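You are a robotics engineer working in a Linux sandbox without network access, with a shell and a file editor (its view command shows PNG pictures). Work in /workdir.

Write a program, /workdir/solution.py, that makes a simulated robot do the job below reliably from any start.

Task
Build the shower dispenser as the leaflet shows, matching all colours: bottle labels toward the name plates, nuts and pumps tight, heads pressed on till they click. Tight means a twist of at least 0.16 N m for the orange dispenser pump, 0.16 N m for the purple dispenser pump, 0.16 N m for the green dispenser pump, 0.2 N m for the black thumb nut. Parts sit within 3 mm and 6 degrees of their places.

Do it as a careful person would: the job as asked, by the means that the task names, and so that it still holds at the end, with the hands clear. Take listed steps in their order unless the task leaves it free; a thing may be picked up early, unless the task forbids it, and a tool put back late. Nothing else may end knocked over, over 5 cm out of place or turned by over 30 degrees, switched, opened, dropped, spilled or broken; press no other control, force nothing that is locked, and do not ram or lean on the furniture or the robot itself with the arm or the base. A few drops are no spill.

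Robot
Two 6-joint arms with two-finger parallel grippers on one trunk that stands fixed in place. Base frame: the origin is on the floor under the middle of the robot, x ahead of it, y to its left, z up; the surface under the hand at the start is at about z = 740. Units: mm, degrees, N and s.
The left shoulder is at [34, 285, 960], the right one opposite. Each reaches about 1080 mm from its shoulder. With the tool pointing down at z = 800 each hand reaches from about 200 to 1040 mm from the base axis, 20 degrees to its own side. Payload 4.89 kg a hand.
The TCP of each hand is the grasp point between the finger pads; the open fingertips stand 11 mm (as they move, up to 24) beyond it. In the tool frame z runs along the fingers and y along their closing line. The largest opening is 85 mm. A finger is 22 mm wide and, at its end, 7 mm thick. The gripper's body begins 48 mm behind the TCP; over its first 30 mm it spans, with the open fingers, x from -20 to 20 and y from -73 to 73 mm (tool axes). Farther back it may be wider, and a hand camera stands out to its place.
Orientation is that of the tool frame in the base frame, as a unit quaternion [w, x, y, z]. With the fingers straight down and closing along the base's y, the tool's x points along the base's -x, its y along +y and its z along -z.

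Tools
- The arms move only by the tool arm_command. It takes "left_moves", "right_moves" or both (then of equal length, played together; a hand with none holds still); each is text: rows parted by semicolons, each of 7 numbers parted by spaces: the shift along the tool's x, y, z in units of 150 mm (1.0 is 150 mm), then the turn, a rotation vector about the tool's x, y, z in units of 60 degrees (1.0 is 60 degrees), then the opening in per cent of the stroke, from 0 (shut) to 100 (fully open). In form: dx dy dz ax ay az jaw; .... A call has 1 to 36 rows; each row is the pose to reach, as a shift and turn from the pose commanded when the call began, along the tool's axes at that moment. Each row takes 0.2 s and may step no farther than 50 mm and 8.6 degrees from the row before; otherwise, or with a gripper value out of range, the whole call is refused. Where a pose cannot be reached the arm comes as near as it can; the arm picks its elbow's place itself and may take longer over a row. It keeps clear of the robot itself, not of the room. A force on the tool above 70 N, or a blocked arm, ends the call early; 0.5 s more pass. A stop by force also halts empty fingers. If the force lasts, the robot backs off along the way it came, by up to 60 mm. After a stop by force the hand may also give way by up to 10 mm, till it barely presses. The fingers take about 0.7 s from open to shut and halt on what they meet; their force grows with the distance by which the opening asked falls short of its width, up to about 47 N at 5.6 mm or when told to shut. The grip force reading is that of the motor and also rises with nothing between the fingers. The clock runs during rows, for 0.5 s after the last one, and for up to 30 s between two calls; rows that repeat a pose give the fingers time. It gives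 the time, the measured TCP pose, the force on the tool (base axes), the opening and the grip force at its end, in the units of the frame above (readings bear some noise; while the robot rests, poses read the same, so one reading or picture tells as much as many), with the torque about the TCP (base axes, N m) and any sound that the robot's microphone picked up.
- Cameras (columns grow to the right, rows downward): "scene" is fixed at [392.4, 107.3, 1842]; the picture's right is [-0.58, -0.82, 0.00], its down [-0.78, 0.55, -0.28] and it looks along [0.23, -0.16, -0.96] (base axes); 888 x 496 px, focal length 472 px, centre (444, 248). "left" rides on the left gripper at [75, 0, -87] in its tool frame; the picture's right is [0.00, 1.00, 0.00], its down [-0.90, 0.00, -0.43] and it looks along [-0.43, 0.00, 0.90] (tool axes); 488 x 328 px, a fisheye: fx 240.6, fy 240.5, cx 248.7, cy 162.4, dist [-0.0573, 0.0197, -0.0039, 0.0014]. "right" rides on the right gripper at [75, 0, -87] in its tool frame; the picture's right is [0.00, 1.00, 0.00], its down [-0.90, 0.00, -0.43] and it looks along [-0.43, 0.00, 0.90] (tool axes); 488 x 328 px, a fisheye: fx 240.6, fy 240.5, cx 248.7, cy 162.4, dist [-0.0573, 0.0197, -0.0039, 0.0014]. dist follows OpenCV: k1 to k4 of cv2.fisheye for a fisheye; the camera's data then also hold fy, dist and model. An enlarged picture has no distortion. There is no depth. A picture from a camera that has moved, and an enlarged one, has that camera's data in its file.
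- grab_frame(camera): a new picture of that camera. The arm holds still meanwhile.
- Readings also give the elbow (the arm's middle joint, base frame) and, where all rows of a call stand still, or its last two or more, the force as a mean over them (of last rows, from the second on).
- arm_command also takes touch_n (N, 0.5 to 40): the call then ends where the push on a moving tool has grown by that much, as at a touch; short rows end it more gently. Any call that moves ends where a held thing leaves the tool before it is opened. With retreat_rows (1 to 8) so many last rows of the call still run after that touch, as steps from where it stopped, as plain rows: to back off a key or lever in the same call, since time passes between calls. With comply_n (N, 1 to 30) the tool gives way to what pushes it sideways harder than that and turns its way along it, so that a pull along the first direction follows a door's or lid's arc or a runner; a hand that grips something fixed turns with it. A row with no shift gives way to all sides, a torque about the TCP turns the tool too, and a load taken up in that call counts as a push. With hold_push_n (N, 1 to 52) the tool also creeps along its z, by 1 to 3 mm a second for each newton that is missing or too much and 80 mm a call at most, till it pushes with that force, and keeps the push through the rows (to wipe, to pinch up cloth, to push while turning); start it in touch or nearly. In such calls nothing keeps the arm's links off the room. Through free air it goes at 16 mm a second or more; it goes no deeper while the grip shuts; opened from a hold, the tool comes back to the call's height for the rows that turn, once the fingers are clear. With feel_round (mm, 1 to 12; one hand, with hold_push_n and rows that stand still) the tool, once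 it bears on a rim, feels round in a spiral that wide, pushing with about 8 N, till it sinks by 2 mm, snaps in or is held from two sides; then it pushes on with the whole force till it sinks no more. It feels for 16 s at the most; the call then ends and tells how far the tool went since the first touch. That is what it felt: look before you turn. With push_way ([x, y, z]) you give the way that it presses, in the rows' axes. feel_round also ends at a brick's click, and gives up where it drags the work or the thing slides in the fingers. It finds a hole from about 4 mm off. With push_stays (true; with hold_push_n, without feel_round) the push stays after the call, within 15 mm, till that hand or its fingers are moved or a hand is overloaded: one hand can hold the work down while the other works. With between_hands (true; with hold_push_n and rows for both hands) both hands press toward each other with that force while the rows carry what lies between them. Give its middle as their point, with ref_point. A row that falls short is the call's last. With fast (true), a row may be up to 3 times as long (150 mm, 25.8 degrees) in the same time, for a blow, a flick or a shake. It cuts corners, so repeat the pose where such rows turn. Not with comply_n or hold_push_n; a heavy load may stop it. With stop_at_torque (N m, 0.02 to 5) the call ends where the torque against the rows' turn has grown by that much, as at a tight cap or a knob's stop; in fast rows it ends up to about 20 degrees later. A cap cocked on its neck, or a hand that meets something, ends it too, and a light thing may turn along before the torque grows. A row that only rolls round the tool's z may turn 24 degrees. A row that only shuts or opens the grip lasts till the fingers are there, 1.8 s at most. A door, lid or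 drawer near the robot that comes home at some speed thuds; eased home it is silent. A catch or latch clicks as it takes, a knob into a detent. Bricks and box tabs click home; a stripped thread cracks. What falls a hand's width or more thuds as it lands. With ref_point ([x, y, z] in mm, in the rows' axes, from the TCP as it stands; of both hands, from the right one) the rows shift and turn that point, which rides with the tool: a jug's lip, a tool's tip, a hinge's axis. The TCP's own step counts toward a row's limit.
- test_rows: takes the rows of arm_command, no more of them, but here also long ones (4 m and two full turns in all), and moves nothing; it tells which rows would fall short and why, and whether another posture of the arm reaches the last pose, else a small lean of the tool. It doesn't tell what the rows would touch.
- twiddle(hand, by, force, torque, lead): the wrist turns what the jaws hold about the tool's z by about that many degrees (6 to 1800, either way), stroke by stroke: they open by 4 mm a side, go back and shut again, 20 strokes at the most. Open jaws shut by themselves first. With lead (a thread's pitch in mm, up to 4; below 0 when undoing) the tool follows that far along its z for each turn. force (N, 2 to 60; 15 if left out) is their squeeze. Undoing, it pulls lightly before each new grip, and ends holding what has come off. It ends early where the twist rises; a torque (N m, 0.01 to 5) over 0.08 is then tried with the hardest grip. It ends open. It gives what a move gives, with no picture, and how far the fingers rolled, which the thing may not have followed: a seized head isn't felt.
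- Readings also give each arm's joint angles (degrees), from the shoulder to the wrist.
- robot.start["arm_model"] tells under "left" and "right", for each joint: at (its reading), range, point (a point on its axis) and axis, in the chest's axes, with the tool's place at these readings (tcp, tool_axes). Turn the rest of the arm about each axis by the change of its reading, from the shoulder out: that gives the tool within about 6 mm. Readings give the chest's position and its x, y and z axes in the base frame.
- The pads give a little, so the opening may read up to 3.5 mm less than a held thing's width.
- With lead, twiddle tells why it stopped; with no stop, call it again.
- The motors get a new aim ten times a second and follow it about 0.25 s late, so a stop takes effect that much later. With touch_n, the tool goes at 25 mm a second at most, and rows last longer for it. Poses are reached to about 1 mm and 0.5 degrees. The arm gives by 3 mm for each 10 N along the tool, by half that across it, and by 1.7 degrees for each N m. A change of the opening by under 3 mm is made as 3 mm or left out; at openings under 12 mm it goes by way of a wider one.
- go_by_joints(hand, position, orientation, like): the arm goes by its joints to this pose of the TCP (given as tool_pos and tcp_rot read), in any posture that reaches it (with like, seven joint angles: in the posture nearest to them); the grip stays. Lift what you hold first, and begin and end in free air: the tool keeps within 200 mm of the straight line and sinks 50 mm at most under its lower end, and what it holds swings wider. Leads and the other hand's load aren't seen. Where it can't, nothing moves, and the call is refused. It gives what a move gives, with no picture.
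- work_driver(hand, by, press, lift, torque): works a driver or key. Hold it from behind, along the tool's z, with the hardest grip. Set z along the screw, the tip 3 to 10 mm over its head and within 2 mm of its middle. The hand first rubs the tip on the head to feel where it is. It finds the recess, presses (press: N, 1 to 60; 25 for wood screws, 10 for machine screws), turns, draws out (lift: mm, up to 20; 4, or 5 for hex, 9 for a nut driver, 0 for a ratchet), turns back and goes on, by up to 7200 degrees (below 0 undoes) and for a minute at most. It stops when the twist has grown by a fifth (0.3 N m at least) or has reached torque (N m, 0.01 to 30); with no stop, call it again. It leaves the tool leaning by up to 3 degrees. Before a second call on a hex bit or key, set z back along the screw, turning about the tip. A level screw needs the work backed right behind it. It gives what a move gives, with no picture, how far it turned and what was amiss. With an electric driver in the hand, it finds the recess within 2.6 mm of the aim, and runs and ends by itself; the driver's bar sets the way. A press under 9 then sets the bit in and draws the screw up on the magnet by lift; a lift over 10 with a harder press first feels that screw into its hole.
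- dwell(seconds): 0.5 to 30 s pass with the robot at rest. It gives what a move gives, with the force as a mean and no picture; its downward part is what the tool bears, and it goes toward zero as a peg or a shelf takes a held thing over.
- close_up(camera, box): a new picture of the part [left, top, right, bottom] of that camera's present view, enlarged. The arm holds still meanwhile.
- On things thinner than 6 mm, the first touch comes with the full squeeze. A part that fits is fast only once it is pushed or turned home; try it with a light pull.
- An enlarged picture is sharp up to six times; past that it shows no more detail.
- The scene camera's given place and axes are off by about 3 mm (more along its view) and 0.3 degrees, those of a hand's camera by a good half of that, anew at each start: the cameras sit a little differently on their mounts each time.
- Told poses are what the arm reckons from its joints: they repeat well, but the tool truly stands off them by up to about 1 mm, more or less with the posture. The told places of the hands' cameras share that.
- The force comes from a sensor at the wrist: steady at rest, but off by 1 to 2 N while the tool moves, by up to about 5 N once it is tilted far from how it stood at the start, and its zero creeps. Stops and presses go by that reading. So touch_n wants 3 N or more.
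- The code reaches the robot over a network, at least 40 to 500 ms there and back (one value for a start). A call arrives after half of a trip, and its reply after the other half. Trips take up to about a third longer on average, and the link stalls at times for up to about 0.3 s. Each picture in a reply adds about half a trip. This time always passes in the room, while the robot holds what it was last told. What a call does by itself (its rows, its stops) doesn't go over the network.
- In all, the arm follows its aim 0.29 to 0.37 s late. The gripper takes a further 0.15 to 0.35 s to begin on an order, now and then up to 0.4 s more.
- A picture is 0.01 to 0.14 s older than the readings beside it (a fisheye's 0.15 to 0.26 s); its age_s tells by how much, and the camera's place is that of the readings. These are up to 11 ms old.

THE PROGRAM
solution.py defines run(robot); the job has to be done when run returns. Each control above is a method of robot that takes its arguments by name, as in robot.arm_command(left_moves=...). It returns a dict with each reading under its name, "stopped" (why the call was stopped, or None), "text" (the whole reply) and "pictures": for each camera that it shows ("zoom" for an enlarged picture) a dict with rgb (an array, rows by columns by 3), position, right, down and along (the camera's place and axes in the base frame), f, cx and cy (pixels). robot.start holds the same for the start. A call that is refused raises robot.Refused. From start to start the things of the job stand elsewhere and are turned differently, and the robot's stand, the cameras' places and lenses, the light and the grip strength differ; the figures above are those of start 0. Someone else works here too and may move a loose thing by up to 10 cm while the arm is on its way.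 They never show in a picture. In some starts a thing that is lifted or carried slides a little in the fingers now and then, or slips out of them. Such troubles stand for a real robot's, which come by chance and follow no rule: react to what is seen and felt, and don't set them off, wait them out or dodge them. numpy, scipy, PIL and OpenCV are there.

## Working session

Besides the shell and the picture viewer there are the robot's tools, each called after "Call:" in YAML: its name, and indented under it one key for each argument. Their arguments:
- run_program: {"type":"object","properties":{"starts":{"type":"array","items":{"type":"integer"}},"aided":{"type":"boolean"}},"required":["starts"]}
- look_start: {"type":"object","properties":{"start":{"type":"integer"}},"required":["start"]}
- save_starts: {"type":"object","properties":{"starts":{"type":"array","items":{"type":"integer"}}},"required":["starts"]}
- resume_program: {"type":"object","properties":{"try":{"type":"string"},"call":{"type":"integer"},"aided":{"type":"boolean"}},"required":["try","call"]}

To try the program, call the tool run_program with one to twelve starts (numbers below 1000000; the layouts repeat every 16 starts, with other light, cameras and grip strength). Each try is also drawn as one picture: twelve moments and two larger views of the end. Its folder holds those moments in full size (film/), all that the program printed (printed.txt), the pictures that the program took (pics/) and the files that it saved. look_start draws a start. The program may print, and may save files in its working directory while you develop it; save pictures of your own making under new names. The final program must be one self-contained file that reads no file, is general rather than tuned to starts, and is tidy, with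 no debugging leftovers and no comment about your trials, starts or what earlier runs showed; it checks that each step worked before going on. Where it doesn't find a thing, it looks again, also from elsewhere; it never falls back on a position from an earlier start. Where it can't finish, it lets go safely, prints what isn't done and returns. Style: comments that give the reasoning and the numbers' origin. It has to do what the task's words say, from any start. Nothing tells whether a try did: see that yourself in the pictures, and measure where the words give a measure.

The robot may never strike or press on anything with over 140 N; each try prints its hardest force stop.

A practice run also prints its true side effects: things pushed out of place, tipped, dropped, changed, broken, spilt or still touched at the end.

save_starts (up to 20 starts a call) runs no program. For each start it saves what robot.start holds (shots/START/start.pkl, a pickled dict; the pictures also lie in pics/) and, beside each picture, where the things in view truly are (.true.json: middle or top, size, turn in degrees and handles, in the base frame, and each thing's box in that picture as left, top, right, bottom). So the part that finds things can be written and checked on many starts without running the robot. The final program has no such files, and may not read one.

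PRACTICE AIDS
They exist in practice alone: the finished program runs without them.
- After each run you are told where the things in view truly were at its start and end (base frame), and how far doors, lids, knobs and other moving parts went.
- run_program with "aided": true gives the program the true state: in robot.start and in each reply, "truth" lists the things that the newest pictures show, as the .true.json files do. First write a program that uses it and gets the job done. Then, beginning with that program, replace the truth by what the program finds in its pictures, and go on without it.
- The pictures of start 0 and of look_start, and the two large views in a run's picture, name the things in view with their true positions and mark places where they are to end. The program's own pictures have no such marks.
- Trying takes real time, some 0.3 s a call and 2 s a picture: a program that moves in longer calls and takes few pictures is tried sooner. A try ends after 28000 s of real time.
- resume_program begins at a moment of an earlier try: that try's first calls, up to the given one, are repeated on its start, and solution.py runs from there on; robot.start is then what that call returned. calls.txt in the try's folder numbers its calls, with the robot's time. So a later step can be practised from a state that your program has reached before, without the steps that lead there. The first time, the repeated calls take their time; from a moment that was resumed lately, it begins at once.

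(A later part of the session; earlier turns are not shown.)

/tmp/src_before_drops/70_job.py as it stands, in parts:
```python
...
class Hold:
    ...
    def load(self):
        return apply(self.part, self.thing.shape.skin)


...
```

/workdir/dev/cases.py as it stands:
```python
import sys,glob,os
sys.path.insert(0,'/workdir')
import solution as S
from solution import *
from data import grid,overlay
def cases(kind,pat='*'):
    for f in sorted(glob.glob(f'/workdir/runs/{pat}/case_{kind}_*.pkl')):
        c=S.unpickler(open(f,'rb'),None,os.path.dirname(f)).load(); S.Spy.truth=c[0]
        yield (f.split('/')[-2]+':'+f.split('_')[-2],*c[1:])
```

```bash
cd /workdir/dev; cat spy.py hooks.py drop.py dry.py ed.py; ls /workdir /workdir/dev; ls /workdir/tries 2>/dev/null | tail -40
```

```text
# ======================= development only =======================
import pickle, time, traceback, io, os, sys
NAMES={n:globals()[n] for n in 'BOTTLE SPACER BAR NUT PUMP HEAD BRACKET LEAFLET_ROOM WOODWORK BOARD'.split()}
def nm(t): return (t.colour or '')[:3]+'-'+[n for n,s in NAMES.items() if s is t.shape][0].lower()
def shp(n):
    for k,sh in (('bottle',BOTTLE),('spacer',SPACER),('bar',BAR),('nut',NUT),('head',HEAD),('dispenser pump',PUMP),('bracket',BRACKET)):
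        if k in n: return sh
LIMIT=2700
class Spy:
    n=0; pics=0; clock=0; truth=[]; out=None
    def __init__(s,robot):
        s.robot=robot; s.start=robot.start; s.Refused=robot.Refused; s.f=open('replies.pkl','wb'); s.keep('start',{},robot.start,True)
    def keep(s,name,k,r,full=False):
        Spy.clock=r.get('clock',Spy.clock)
        if r.get('truth'): Spy.truth=r['truth']
        q=dict(r)
        if not full: q['pictures']={c:{a:b for a,b in p.items() if a!='rgb'} for c,p in r.get('pictures',{}).items()}
        pickle.dump((Spy.n,name,k,q),s.f); s.f.flush()
    def __getattr__(s,name):
        def f(**k):
            try: r=getattr(s.robot,name)(**k)
            except s.robot.Refused as e:
                Spy.n+=1; pickle.dump((Spy.n,name,k,str(e)),s.f); note('REFUSED',name,e); raise
            Spy.n+=1
            for p in r.get('pictures',{}).values(): p['k']=Spy.pics; Spy.pics+=1
            s.keep(name,k,r)
            if Spy.clock>LIMIT and not hasattr(Spy,'over'): Spy.over=1; raise TimeoutError
            ex=[l[:150] for l in r['text'].split('\n') if l and not l.startswith(('left_','right_','chest','clock','left j','right j','stopped in row','stops so far','hardest press'))]
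            if name in('arm_command','twiddle','dwell') and (ex or r['stopped']):
                h=k.get('hand') or ('left' if 'left_moves' in k else 'right')
                note('   .',name[:4],h[0],r[h+'_tool_pos'],'F',r[h+'_ft_force'],'w',r[h+'_gripper_width'],'|'.join(ex))
            return r
        return f
def note(*a):
    if Spy.out is None: Spy.out=open('dev.txt','w')
    print(f'{Spy.n:4d} {Spy.clock:6.0f}',*a,file=Spy.out,flush=True)
def r1(v): return '('+' '.join('%.1f'%x for x in np.ravel(v))+')'
def vs(t):
    if t is None: return 'None'
    p=t.shape.points; c=apply(t.T,(p.min(0)+p.max(0))/2)
    s=f'{nm(t)} {r1(c)} yaw {yaw_of(t.T):.1f} tilt {tilt_of(t.T):.1f}'
    tr=[x for x in Spy.truth if shp(x['name']) is t.shape and (t.colour is None or t.colour in x['name'])]
    if tr:
        x=min(tr,key=lambda x:norm(c-x['centre'])); per={BOTTLE:360,HEAD:360,BAR:180,BRACKET:180}.get(t.shape)
        s+=f" | err {r1(c-x['centre'])}"+(f" dyaw {wrap(yaw_of(t.T)-x['yaw']+90,per):.1f}" if per else '')+f" ttilt {x['tilt']}"
    return s
def spy(cls,name,after):
    old=getattr(cls,name) if cls else globals()[name]
    def f(*a,**k):
        t0=time.process_time()
        try: r=old(*a,**k)
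        except Trouble as e:
            note('  !',name,e); raise
        msg=after(r,*a,**k)
        if msg is not None: note(name,msg,*(['cpu %.1f'%(time.process_time()-t0)] if time.process_time()-t0>2 else []))
        return r
    if cls: setattr(cls,name,f)
    else: globals()[name]=f
class P(pickle.Pickler):
    def persistent_id(s,o):
        if isinstance(o,Spy): return 'robot'
        if isinstance(o,View): return ('view',o.meta,o.camera.error.copy(),o.camera.tint.copy(),[(t.T,t.shape.blocks[0].centre[1]*2-8) for t in o.hand],np.minimum(np.dstack([o.depth,o.screen])[2::4,2::4],6e4).astype("f2"))
        if isinstance(o,type) and globals().get(o.__name__) is o and o.__module__==Job.__module__: return 'class '+o.__name__
        if isinstance(o,Shape):
            for n,x in NAMES.items():
                if x is o: return n
def unpickler(f,robot=None,folder=None):
    class U(pickle.Unpickler):
        def persistent_load(s,i):
            if i[0]=='view':
                _,meta,err,tint,hand,depth=i; c=Camera(); c.error,c.tint=err,tint
                files=sorted((x for x in os.listdir(folder+'/pics') if x.endswith('png') and not x.startswith('000_')),key=lambda x:int(x.split('_')[0]))
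                v=View(dict(meta,rgb=cv2.imread(f"{folder}/pics/{files[meta['k']]}")[...,::-1].copy()),c,[Thing(Shape(finger_blocks(w)+HAND_BODY[:1]),T) for T,w in hand])
                d=cv2.resize(depth.astype("f4"),v.light.shape[::-1],interpolation=cv2.INTER_NEAREST); v.depth,v.screen=(d,d) if d.ndim==2 else (d[...,0],d[...,1]); v.file=files[meta['k']]; return v
            return robot if i=='robot' else globals()[i[6:]] if i.startswith('class ') else NAMES[i]
    return U(f)
_init=View.__init__
def _vi(self,picture,*a): _init(self,picture,*a); self.meta={k:v for k,v in picture.items() if k!='rgb'}
View.__init__=_vi
_look=Arm.look
def _lk(self,points): Spy.view=_look(self,points); return Spy.view
Arm.look=_lk
def case(kind,*data):
    with open(f'case_{kind}_{Spy.n:04d}_{len(case.seen)}.pkl','wb') as f: P(f).dump((Spy.truth,*data))
    case.seen.append(kind)
case.seen=[]
_support=support
def support(thing,views):
    support.last=_support(thing,views); return support.last
support.last=0
spy(Bench,'calibrate',lambda r,b,a:f'{a.side} level {r:.2f} {vs(b.bracket)} cam {r1(a.camera.error[:3,3])} {r1(turn_of(a.camera.error[:3,:3])*10)}/10 sup {support.last:.2f} {b.colours} tint {r1(a.camera.tint*100)}')
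spy(None,'recognise',lambda r,s,c,v,n,l:case('rec',s,c,v,n,l,r) or (f'{vs(r)} sup {support(r,v):.2f}' if r else f'no {nm(Thing(s,None,c))} at {r1(n)}'))
spy(Bench,'survey',lambda r,b,*a:f'loose {len(b.loose)} missing {[nm(Thing(s,None,c)) for s,c in b.missing()]}')
spy(Bench,'measure',lambda r,b,a,t:f'{a.side} {vs(r)} sup {support.last:.2f}')
def _pl(r,*a,**k):
    if not r: return 'none'
    x,y=yaw_and_lean(r.thing.T@r.grip.G),yaw_and_lean(r.goal@r.grip.G)
    return f'{r.arm.side} w {r.grip.width} open {r.opening} tip {r1(apply(r.grip.G,tip_reach(r.grip.width)*Z))} yaw/lean {x[0]:.0f} {norm(x[1]):.0f} -> {y[0]:.0f} {norm(y[1]):.0f}'
spy(Job,'plan',_pl)
spy(Job,'measure_seat',lambda r,j,a,s:f'{r1(r[:3,3])} yaw {yaw_of(r):.1f} vs nominal {r1((r-j.bench.bracket.T@s.seat)[:3,3])} sup {support.last:.2f}')
_watch=Hold.watch
def watch(h):
    before=h.part.copy(),None if h.sighted is None else h.sighted.copy()
    try: _watch(h)
    except Trouble as e: note('  ! watch',e); raise
    case('watch',h.thing,h.grip,h.arm.T,before,h.part,Spy.view)
    d=h.part@inverse(before[0])
    note('watch',f'w {h.arm.width}','' if np.allclose(d,np.eye(4)) else f'SLIP {r1((h.part-before[0])[[0,2],3])} {r1(turn_of(d[:3,:3])[1])}',f'sup {support(h.thing.at(h.arm.T@h.sighted),[Spy.view.behind([])]):.2f}',vs(h.thing.at(h.arm.T@h.part)))
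Hold.watch=watch
spy(Job,'lower',lambda r,j,*a,**k:f'{r:.1f}')
_pts=plain_to_see
def plain_to_see(thing,views):
    plain_to_see.last=(thing,views); return _pts(thing,views)
def _in(r,j,s):
    t,v=plain_to_see.last; case('insp',j.bench.fitted[s.name],v,t)
    return f'{s.name}: high {r[0]:.1f} turned {r[1]:.1f} {vs(t)} sup {support(t,v):.2f} paint {[round(paint_on(t,x) or -1,2) for x in v] if t.colour else ""}'
spy(Job,'inspect',_in)
for _n in 'pick carry insert tighten press rearrange let_go regrip put_down'.split(): spy(Job,_n,lambda *a,**k:None)
_fit_part=Job.fit_part
def fit_part(self,step):
    note('=====',step.name)
    if not self.hold:
        with open(f'state_{Spy.n}.pkl','wb') as f: P(f).dump(self)
    return _fit_part(self,step)
Job.fit_part=fit_part
_run=run
def run(robot):
    try: _run(Spy(robot))
    except Exception: note(traceback.format_exc()); print(traceback.format_exc(limit=-2))
    print('clock',Spy.clock,'calls',Spy.n)
# ---- fault injection, practice only ----
LIMIT=3400
class Drop:
    rng=None; seen=set(); armed=False; trials=0
    P={BOTTLE:0.25,SPACER:0.7,BAR:0.7,NUT:0.4,PUMP:0.3,HEAD:0.4}
_place=Job.place
def place(self,step):
    if Drop.rng is None: Drop.rng=np.random.default_rng(int(abs(self.bench.robot.start['left_tool_pos'][0]*1000+self.bench.board[0,3]*77)))
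    Drop.step=step
    if step.name not in Drop.seen:
        Drop.seen.add(step.name); Drop.armed=Drop.rng.random()<Drop.P[step.shape]
    return _place(self,step)
Job.place=place
_carry=Job.carry
def carry(self,goal):
    if not Drop.armed: return _carry(self,goal)
    Drop.armed=False; hold=self.hold; arm=hold.arm
    self.bench.park(self.bench.arms[arm is self.bench.arms[0]])
    def play(rows,**o):
        del arm.play
        k=int(Drop.rng.uniform(0.15,0.85)*len(rows))
        arm.play(rows[:k]+[(T,hold.grip.width+8) for T,_ in (rows+rows[-1:]*5)[k:k+5]])
        note('DROP',nm(hold.thing),f'row {k} of {len(rows)}',r1(arm.T[:3,3])); Drop.kind=hold.thing.shape,hold.thing.colour
        raise Trouble('dropped on purpose; left the tool')
    arm.play=play
    _carry(self,goal)
Job.carry=carry
_survey=Bench.survey
_wide=Bench.wide_view
def wide_view(self,arm,stance):
    v=_wide(self,arm,stance); Drop.wides.append(v); Drop.truths.update({(t['name'],tuple(np.round(np.array(t['centre'])/4))):t for t in Spy.truth}); return v
Bench.wide_view=wide_view
def survey(self,wanted=()):
    Drop.wides=[]; Drop.truths={}; before=self.others()
    metal=[k for k in wanted if k[1] is None]
    _survey(self,[k for k in wanted if k[1]])
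    tr=list(Drop.truths.values())
    case('wide',Drop.wides,[t for t in before if t.shape is not WALLS],self.board,wanted,tr)
    for shape,colour in wanted:
        for t in tr:
            if shp(t['name']) is shape and (colour is None or colour in t['name']) and self.surveyed and len(wanted)==1: note('  truth',t['name'],t['centre'],t['yaw'],t['tilt'],'rel',r1(apply(inverse(self.board),t['centre'])))
            if shp(t['name']) is shape and colour is None and (shape,None) in self.missing() and all(norm(x.middle-t['centre'])>12 for x in self.others() if x.shape is shape):
                p=vec(*t['centre'])+Drop.rng.uniform(-6,6,3)
                views=self.study(self.nearest_arm(p),ball(p,shape.radius))
                x=recognise(shape,None,views,p,self.levels)
                if x: self.loose.append(self.at_rest(x,views))
Bench.survey=survey
_insert=Job.insert
def insert(self,goal):
    hold=self.hold; arm=hold.arm
    if hold.thing.shape is HEAD and Drop.trials<2:
        Drop.trials+=1; a0=Drop.rng.uniform(0,360)
        for r,a in ((0,0),(1,a0),(2,a0+120),(1.5,a0+240)):
            off=r*turn(a*Z)@X; h=self.lower(shifted(goal,off)); p0=arm.T[:3,3].copy(); c0=Spy.clock; arm.heard=''
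            arm.play([(arm.T,arm.jaw)]*2,hold_push_n=14,feel_round=3,push_way=(-arm.T[2,:3]).tolist())
            note('FEEL',r1(off[:2]),f'touch {h+6:.1f} end {arm.T[2,3]-p0[2]+h+6:.1f} rest',r1(off[:2]+(arm.T[:3,3]-p0)[:2]),f'{Spy.clock-c0:.0f}s',arm.heard)
            if 'snap' in arm.heard: return
            arm.go(shifted(hold.tool_for(goal),14*Z)); hold.watch()
        if Drop.trials==1: goal=goal@upright((0,0,0),13*np.sign(a0-180))
    return _insert(self,goal)
Job.insert=insert
spy(Job,'align',lambda r,j,*a:f'{a[1:]}')
_call=Arm.call
def call(self,control,**k):
    _call(self,control,**k)
    if 'stop_at_torque' in k: note('  TORQUE',self.torque,yaw_and_lean(self.T)[0],self.stopped)
Arm.call=call
_tb=Bench.take_bearings
def take_bearings(self):
    _tb(self)
    rng=np.random.default_rng(int(abs(self.robot.start['left_tool_pos'][0]*1000)))
    for arm in self.arms:
        x,z=rng.choice([-100,0,100]),rng.choice([170,230]); lean=rng.choice([0,25,45])
        T=self.over_board(arm,(x,470 if lean==0 else 380 if lean==25 else 300,z),0,(-lean,0,0))
        try:
            self.travel(arm,T)
            for k in range(22):
                ok=arm.move(shifted(T,6*k*arm.sign*Y+10*arm.sign*Y),step=3.0)
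                ball_=apply(inverse(self.board),arm.solve(arm.T).balls[5])
                if not ok or 'leant' in arm.text or abs(ball_[1])>700: break
            note('WALL',arm.side,'lean',lean,r1(ball_),'leant' in arm.text,arm.stopped)
            arm.go(T); self.park(arm)
        except Trouble as e: note('WALL',e)
        arm.mishaps.clear()
Bench.take_bearings=take_bearings
"""Kinematic dry run of the planner on the true layouts."""
import sys,json,pickle,time,traceback,numpy as np
sys.path.insert(0,'/workdir')
import solution as S
from solution import *
from data import shape_of
TR=json.load(open('/workdir/dev/truth0.json'))
class R:
    class Refused(Exception): pass
def things(s,seed=0):
    rng=np.random.default_rng(seed); out=[]
    for t in TR[str(s)]:
        n=t['name']; sh=shape_of(n,S); c=vec(*t['centre'])
        if 'board' in n: B=upright((*c[:2],749)); continue
        if sh is BRACKET or sh is None: continue
        col=n.split()[0] if n.split()[0] in COLOURS+('black',) else None
        yaw=t['yaw']-90
        if sh is BAR: yaw=0
        Rm=turn(yaw*Z)
        if t['tilt']>2:
            if sh is BOTTLE: Rm=turn((90 if c[1]>300 else rng.uniform(0,360))*Z)@turn(90*Y)@turn(90*rng.integers(4)*Z) if s in(3,6) else turn(rng.uniform(0,360)*Z)@turn(90*Y)@turn(90*rng.integers(4)*Z)
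            else: Rm=turn(rng.uniform(0,360)*Z)@turn(t['tilt']*Y)@turn((rng.uniform(0,360) if t['tilt']<80 else 90)*Z)
        p=sh.points; th=Thing(sh,pose(c-Rm@((p.min(0)+p.max(0))/2),Rm),col)
        if t['tilt']>2:
            g=Obstacles([Thing(BOARD,B0(s)),Thing(TABLE,B0(s))]).gaps(th.points).min()
            th=th.at(shifted(th.T,-g*Z))
        out.append(th)
    for sh,col in KIT:
        if sh is HEAD and not any(t.shape is sh and t.colour==col for t in out): out.append(Thing(sh,upright(B[:3,3]+(178,-270,-9),rng.uniform(0,360)),col)); print('   (added hidden head)')
    return B,out
def B0(s): return upright((*[t for t in TR[str(s)] if 'board' in t['name']][0]['centre'][:2],749))
clock=[0]
def play(self,rows,**o):
    clock[0]+=len(rows)*.2+1
    self.T,self.jaw=rows[-1][0].copy(),rows[-1][1]; self.width=self.jaw if self.jaw>0 else W[0]; self.stopped=None; return True
W=[0]
class V:
    def __init__(s,a): s.eye=(a.T@CAMERA)[:3,3]
    def behind(s,t): return s
Arm.play=play; Arm.look=lambda self,p:V(self)
def measure(self,arm,thing): self.study(arm,thing.points,thing); return thing
Bench.measure=measure
def pick(self,plan,listed):
    bench,(arm,thing,grip,opening,_)=self.bench,plan
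    bench.travel(arm,backed_off(thing.T@grip.G,grip.back),opening); arm.go(thing.T@grip.G); bench.replace(listed,None); W[0]=grip.width; arm.set_jaw(0)
    self.hold=Hold(arm,thing,grip)
    a=yaw_and_lean(arm.T); b=yaw_and_lean(plan.goal@grip.G)
    if VERB or norm(a[1])>1 or norm(b[1])>1: print('     ',thing.colour,NAME[thing.shape],arm.side,'w',grip.width,'open',opening,'tip',np.round(apply(grip.G,tip_reach(grip.width)*Z),1),'yaw/lean %.0f %.0f -> %.0f %.0f'%(a[0],norm(a[1]),b[0],norm(b[1])),'tilt %.0f->%.0f'%(tilt_of(thing.T),tilt_of(plan.goal)))
NAME={BOTTLE:'bottle',SPACER:'spacer',BAR:'bar',NUT:'nut',PUMP:'pump',HEAD:'head'}
Job.pick=pick; Hold.watch=lambda self:None
def seat(self,arm,step):
    bench=self.bench; mate=bench.fitted.get(step.mate,bench.bracket); whole=step.shape in(BOTTLE,BAR)
    top=apply(bench.bracket.T,(*step.seat[:2,3],max(STUD_TOP,step.seat[2,3])-2))
    bench.study(arm,mate.points if whole else ball(top,8),mate); return bench.bracket.T@step.seat
Job.measure_seat=seat
Job.insert=lambda self,goal:self.hold.arm.go(self.hold.tool_for(goal))
Job.lower=lambda self,goal,reach=0:self.hold.arm.go(self.hold.tool_for(goal))
def tw(s,*a,**k): s.hold.arm.text='rose to the torque'; return 100
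Job.twiddle=tw; Job.push=staticmethod(lambda a,f:False)
def verify(self,step): w=self.bench.fitted[step.name]; self.bench.study(self.bench.nearest_arm(w.middle),w.points,w); return 0,0
Job.inspect=verify
VERB=len(sys.argv)>2
for s in map(int,sys.argv[1].split(',')):
    r=R(); r.start=pickle.load(open(f'/workdir/shots/{s}/start.pkl','rb')); clock[0]=0; t0=time.time()
    job=Job(r); b=job.bench; B,L=things(s)
    def bearings():
        b.board=B; b.bracket=Thing(BRACKET,B@pose(BRACKET_AT)); b.colours=COLOURS
        b.leaflet=find_leaflet(View(r.start['pictures']['scene'],Camera()),B)
        for arm in b.arms: arm.go(at_height(arm.T,max(arm.T[2,3],1040)),b.parking(arm))
        for arm in b.arms:
            for st in CALIBRATION_POSES: b.travel(arm,b.over_board(arm,*st))
    def survey(w=()):
        for arm in b.arms:
            for st in SURVEY_POSES+FURTHER_POSES: b.wide_view(arm,st)
        if not b.loose: b.loose=L
    b.take_bearings=bearings; b.survey=survey
    print('start',s,B[:2,3])
    try: job.build()
    except Exception: traceback.print_exc(limit=-3)
    print('   done',len(job.done),'clock %.0f cpu %.0f'%(clock[0],time.time()-t0),flush=True)
def sub(f,*pairs):
    s=open('/workdir/dev/src/'+f).read()
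    for a,b in zip(pairs[::2],pairs[1::2]):
        assert s.count(a)==1,(f,a,s.count(a)); s=s.replace(a,b)
    open('/workdir/dev/src/'+f,'w').write(s)
def cut(f,a,b,new):
    s=open('/workdir/dev/src/'+f).read(); i=s.index(a); j=s.index(b,i) if b else len(s)
    open('/workdir/dev/src/'+f,'w').write(s[:i]+new+s[j:])
/workdir:
__pycache__
dev
pics
runs
shots
solution.py
start0

/workdir/dev:
build.sh
cases.py
data.py
dev.txt
drop.py
dry.py
e1.py
e2.py
e3.py
e4.py
e5.py
ed.py
heads.py
hooks.py
mont.py
rep.py
replay.py
spy.py
src
state_0.pkl
t_metal.py
t_watch.py
truth0.json
x0.py
```

```bash
cd /workdir; ls runs | tr '\n' ' '; ls runs/012_start32 | grep -v '^case\|^state'; python3 - <<'E'
import cv2,glob,json
fs=sorted(glob.glob('/workdir/runs/012_start32/pics/*.png'))
for f in fs[:14]+fs[40:46]: print(f.split('/')[-1],cv2.imread(f).shape)
for f in glob.glob('/workdir/runs/00[0-3]*/pics/*zoom*.json')[:400]:
    j=json.load(open(f))
    if j.get('position',[0,0,0])[2]>1700: print(f,cv2.imread(f[:-5]+'.png').shape,j.get('f'))
E
grep -n "DROP\|  ! \|truth\|=====\|plan " runs/012_start32/dev.txt | tail -42 | cut -c1-190
```

```text
002_start0 003_start0 004_start0 005_start0 006_start0 007_start0 007_start13 007_start5 007_start9 008_start0 008_start13 008_start8 008_start9 009_start1 009_start11 009_start4 010_start1 010_start11 010_start4 011_start16 011_start18 011_start19 011_start21 011_start24 011_start25 011_start26 011_start29 011_start30 011_start31 012_start32 012_start33 012_start34 012_start35 012_start37 012_start38 012_start40 012_start41 012_start42 012_start44 012_start45 012_start46 013_start38 014_start38 015_start38 016_start38 calls.txt
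dev.txt
film
film.png
pics
printed.txt
replies.pkl
solution.py
000_left.png (328, 488, 3)
000_right.png (328, 488, 3)
000_scene.png (496, 888, 3)
004_scene.png (496, 888, 3)
006_zoom.png (488, 488, 3)
009_zoom.png (488, 488, 3)
013_zoom.png (488, 488, 3)
016_zoom.png (488, 488, 3)
019_zoom.png (488, 488, 3)
023_zoom.png (488, 488, 3)
026_zoom.png (488, 488, 3)
030_zoom.png (488, 488, 3)
033_zoom.png (488, 488, 3)
036_zoom.png (488, 488, 3)
1074_zoom.png (488, 488, 3)
1083_zoom.png (488, 488, 3)
1085_zoom.png (488, 488, 3)
1088_zoom.png (488, 488, 3)
108_zoom.png (488, 488, 3)
1090_zoom.png (488, 488, 3)
/workdir/runs/002_start0/pics/007_zoom.json (496, 888, 3) 1951.0
/workdir/runs/002_start0/pics/003_zoom.json (496, 888, 3) 2601.3
/workdir/runs/002_start0/pics/002_zoom.json (496, 888, 3) 2601.3
/workdir/runs/002_start0/pics/008_zoom.json (496, 888, 3) 1951.0
/workdir/runs/002_start0/pics/001_zoom.json (496, 888, 3) 1170.6
/workdir/runs/002_start0/pics/006_zoom.json (496, 888, 3) 1560.8
/workdir/runs/002_start0/pics/004_zoom.json (496, 888, 3) 2601.3
/workdir/runs/002_start0/pics/005_zoom.json (496, 888, 3) 2601.3
968: 998   2577   truth green pump head [707.0, -237.0, 758.0] -160.0 90 rel (71.4 -148.2 9.7)
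969: 998   2577 ===== orange head
986:1014   2612 ===== green head
992:1019   2625 plan none
993:1019   2625 plan none
994:1019   2625 plan none
995:1019   2625   ! rearrange there is no room to take it
996:1019   2625 ===== green head
1001:1023   2632 plan none
1002:1023   2632 plan none
1003:1023   2632 plan none
1004:1023   2632   ! rearrange there is no room to take it
1005:1023   2632 ===== green head
1010:1027   2640 plan none
1011:1027   2640 plan none
1012:1027   2640 plan none
1013:1027   2640   ! rearrange there is no room to take it
1014:1027   2640 ===== green head
1019:1031   2647 plan none
1020:1031   2647 plan none
1021:1031   2647 plan none
1022:1031   2647   ! rearrange there is no room to take it
1023:1031   2647 ===== green head
1028:1035   2655 plan none
1029:1035   2655 plan none
1030:1035   2655 plan none
1031:1035   2655   ! rearrange there is no room to take it
1032:1035   2655 ===== green head
1037:1039   2663 plan none
1038:1039   2663 plan none
1039:1039   2663 plan none
1040:1039   2663   ! rearrange there is no room to take it
1041:1039   2663 ===== green head
1046:1043   2670 plan none
1047:1043   2670 plan none
1048:1043   2670 plan none
1049:1043   2670   ! rearrange there is no room to take it
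1050:1043   2670 ===== green head
1055:1047   2678 plan none
1056:1047   2678 plan none
1057:1047   2678 plan none
1058:1047   2678   ! rearrange there is no room to take it
```

```bash
cd /workdir; grep -n "DROP\|  ! \|truth\|=====\|plan \|measure " runs/012_start41/dev.txt | tail -30 | cut -c1-190; cat dev/t_metal.py | head -40
```

```text
361: 879   2446 ===== orange head
363: 883   2454 measure right ora-head (572.6 -66.3 757.0) yaw -51.4 tilt 88.0 | err (-0.4 -0.3 -1.0) dyaw 74.6 ttilt 90 sup 0.72
364: 883   2454 plan none
365: 883   2454 plan none
366: 883   2454 plan none
367: 883   2454   ! rearrange there is no room to take it
368: 883   2454 ===== orange head
370: 887   2462 measure right ora-head (572.6 -66.3 756.8) yaw -51.6 tilt 87.9 | err (-0.4 -0.3 -1.2) dyaw 74.4 ttilt 90 sup 0.72
371: 887   2462 plan none
372: 887   2462 plan none
373: 887   2462 plan none
374: 887   2462   ! rearrange there is no room to take it
375: 887   2462 ===== orange head
377: 891   2470 measure right ora-head (572.6 -66.2 756.5) yaw -51.6 tilt 88.0 | err (-0.4 -0.2 -1.5) dyaw 74.4 ttilt 90 sup 0.71
378: 891   2470 plan none
379: 891   2470 plan none
380: 891   2470 plan none
381: 891   2470   ! rearrange there is no room to take it
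382: 891   2470 ===== orange head
384: 895   2477 measure right ora-head (572.6 -66.1 756.3) yaw -51.7 tilt 87.9 | err (-0.4 -0.1 -1.7) dyaw 74.3 ttilt 90 sup 0.70
385: 895   2477 plan none
386: 895   2477 plan none
387: 895   2477 plan none
388: 895   2477   ! rearrange there is no room to take it
389: 895   2477 ===== orange head
391: 899   2485 measure right ora-head (572.9 -66.4 756.8) yaw -51.5 tilt 88.0 | err (-0.1 -0.4 -1.2) dyaw 74.5 ttilt 90 sup 0.72
392: 899   2485 plan none
393: 899   2485 plan none
394: 899   2485 plan none
395: 899   2485   ! rearrange there is no room to take it
import sys,time; sys.path.insert(0,'/workdir/dev')
from cases import *
def state(tag):
    d,n=tag.split(':'); d='/workdir/runs/'+d
    k=max(int(f.split('_')[-1][:-4]) for f in glob.glob(d+'/state_*.pkl') if int(f.split('_')[-1][:-4])<=int(n))
    return S.unpickler(open(f'{d}/state_{k}.pkl','rb'),None,d).load()
if __name__=='__main__':
  ims=[]; S.case=lambda *a:None; S.note=lambda *a:None; seen=set()
  for tag,s,c,v,n,l,r in cases('rec',sys.argv[1]):
    if c is None and (tag.split(':')[0],tuple(np.round(n[:2]/30))) not in seen:
        seen.add((tag.split(':')[0],tuple(np.round(n[:2]/30))))
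        if isinstance(l[0],Thing): things=l
        else:
            b=state(tag).bench; others=[t for t in b.others() if not(t.shape is s and t in b.loose)]; things=b.ground()+others
            v=[x.behind(others,b.ground()) for x in v]
        t0=time.time(); x=recognise_metal(s,v,n,things)
        tr=[(t['centre'],t['tilt']) for t in S.Spy.truth if S.shp(t['name']) is s and norm(n-t['centre'])<130]
        print(len(ims)//2 if x else '-',tag,S.r1(n),S.vs(x),x and round(support(x,v),2),x and round(Obstacles(things).gaps(apply(x.T,s.skin)).min(),1),'%.0fs'%(time.time()-t0),tr if not x else '',flush=True)
        if x: ims+=[overlay(y,[x]) for y in v[:2]]
  grid(ims[:30],6,0.55)
```

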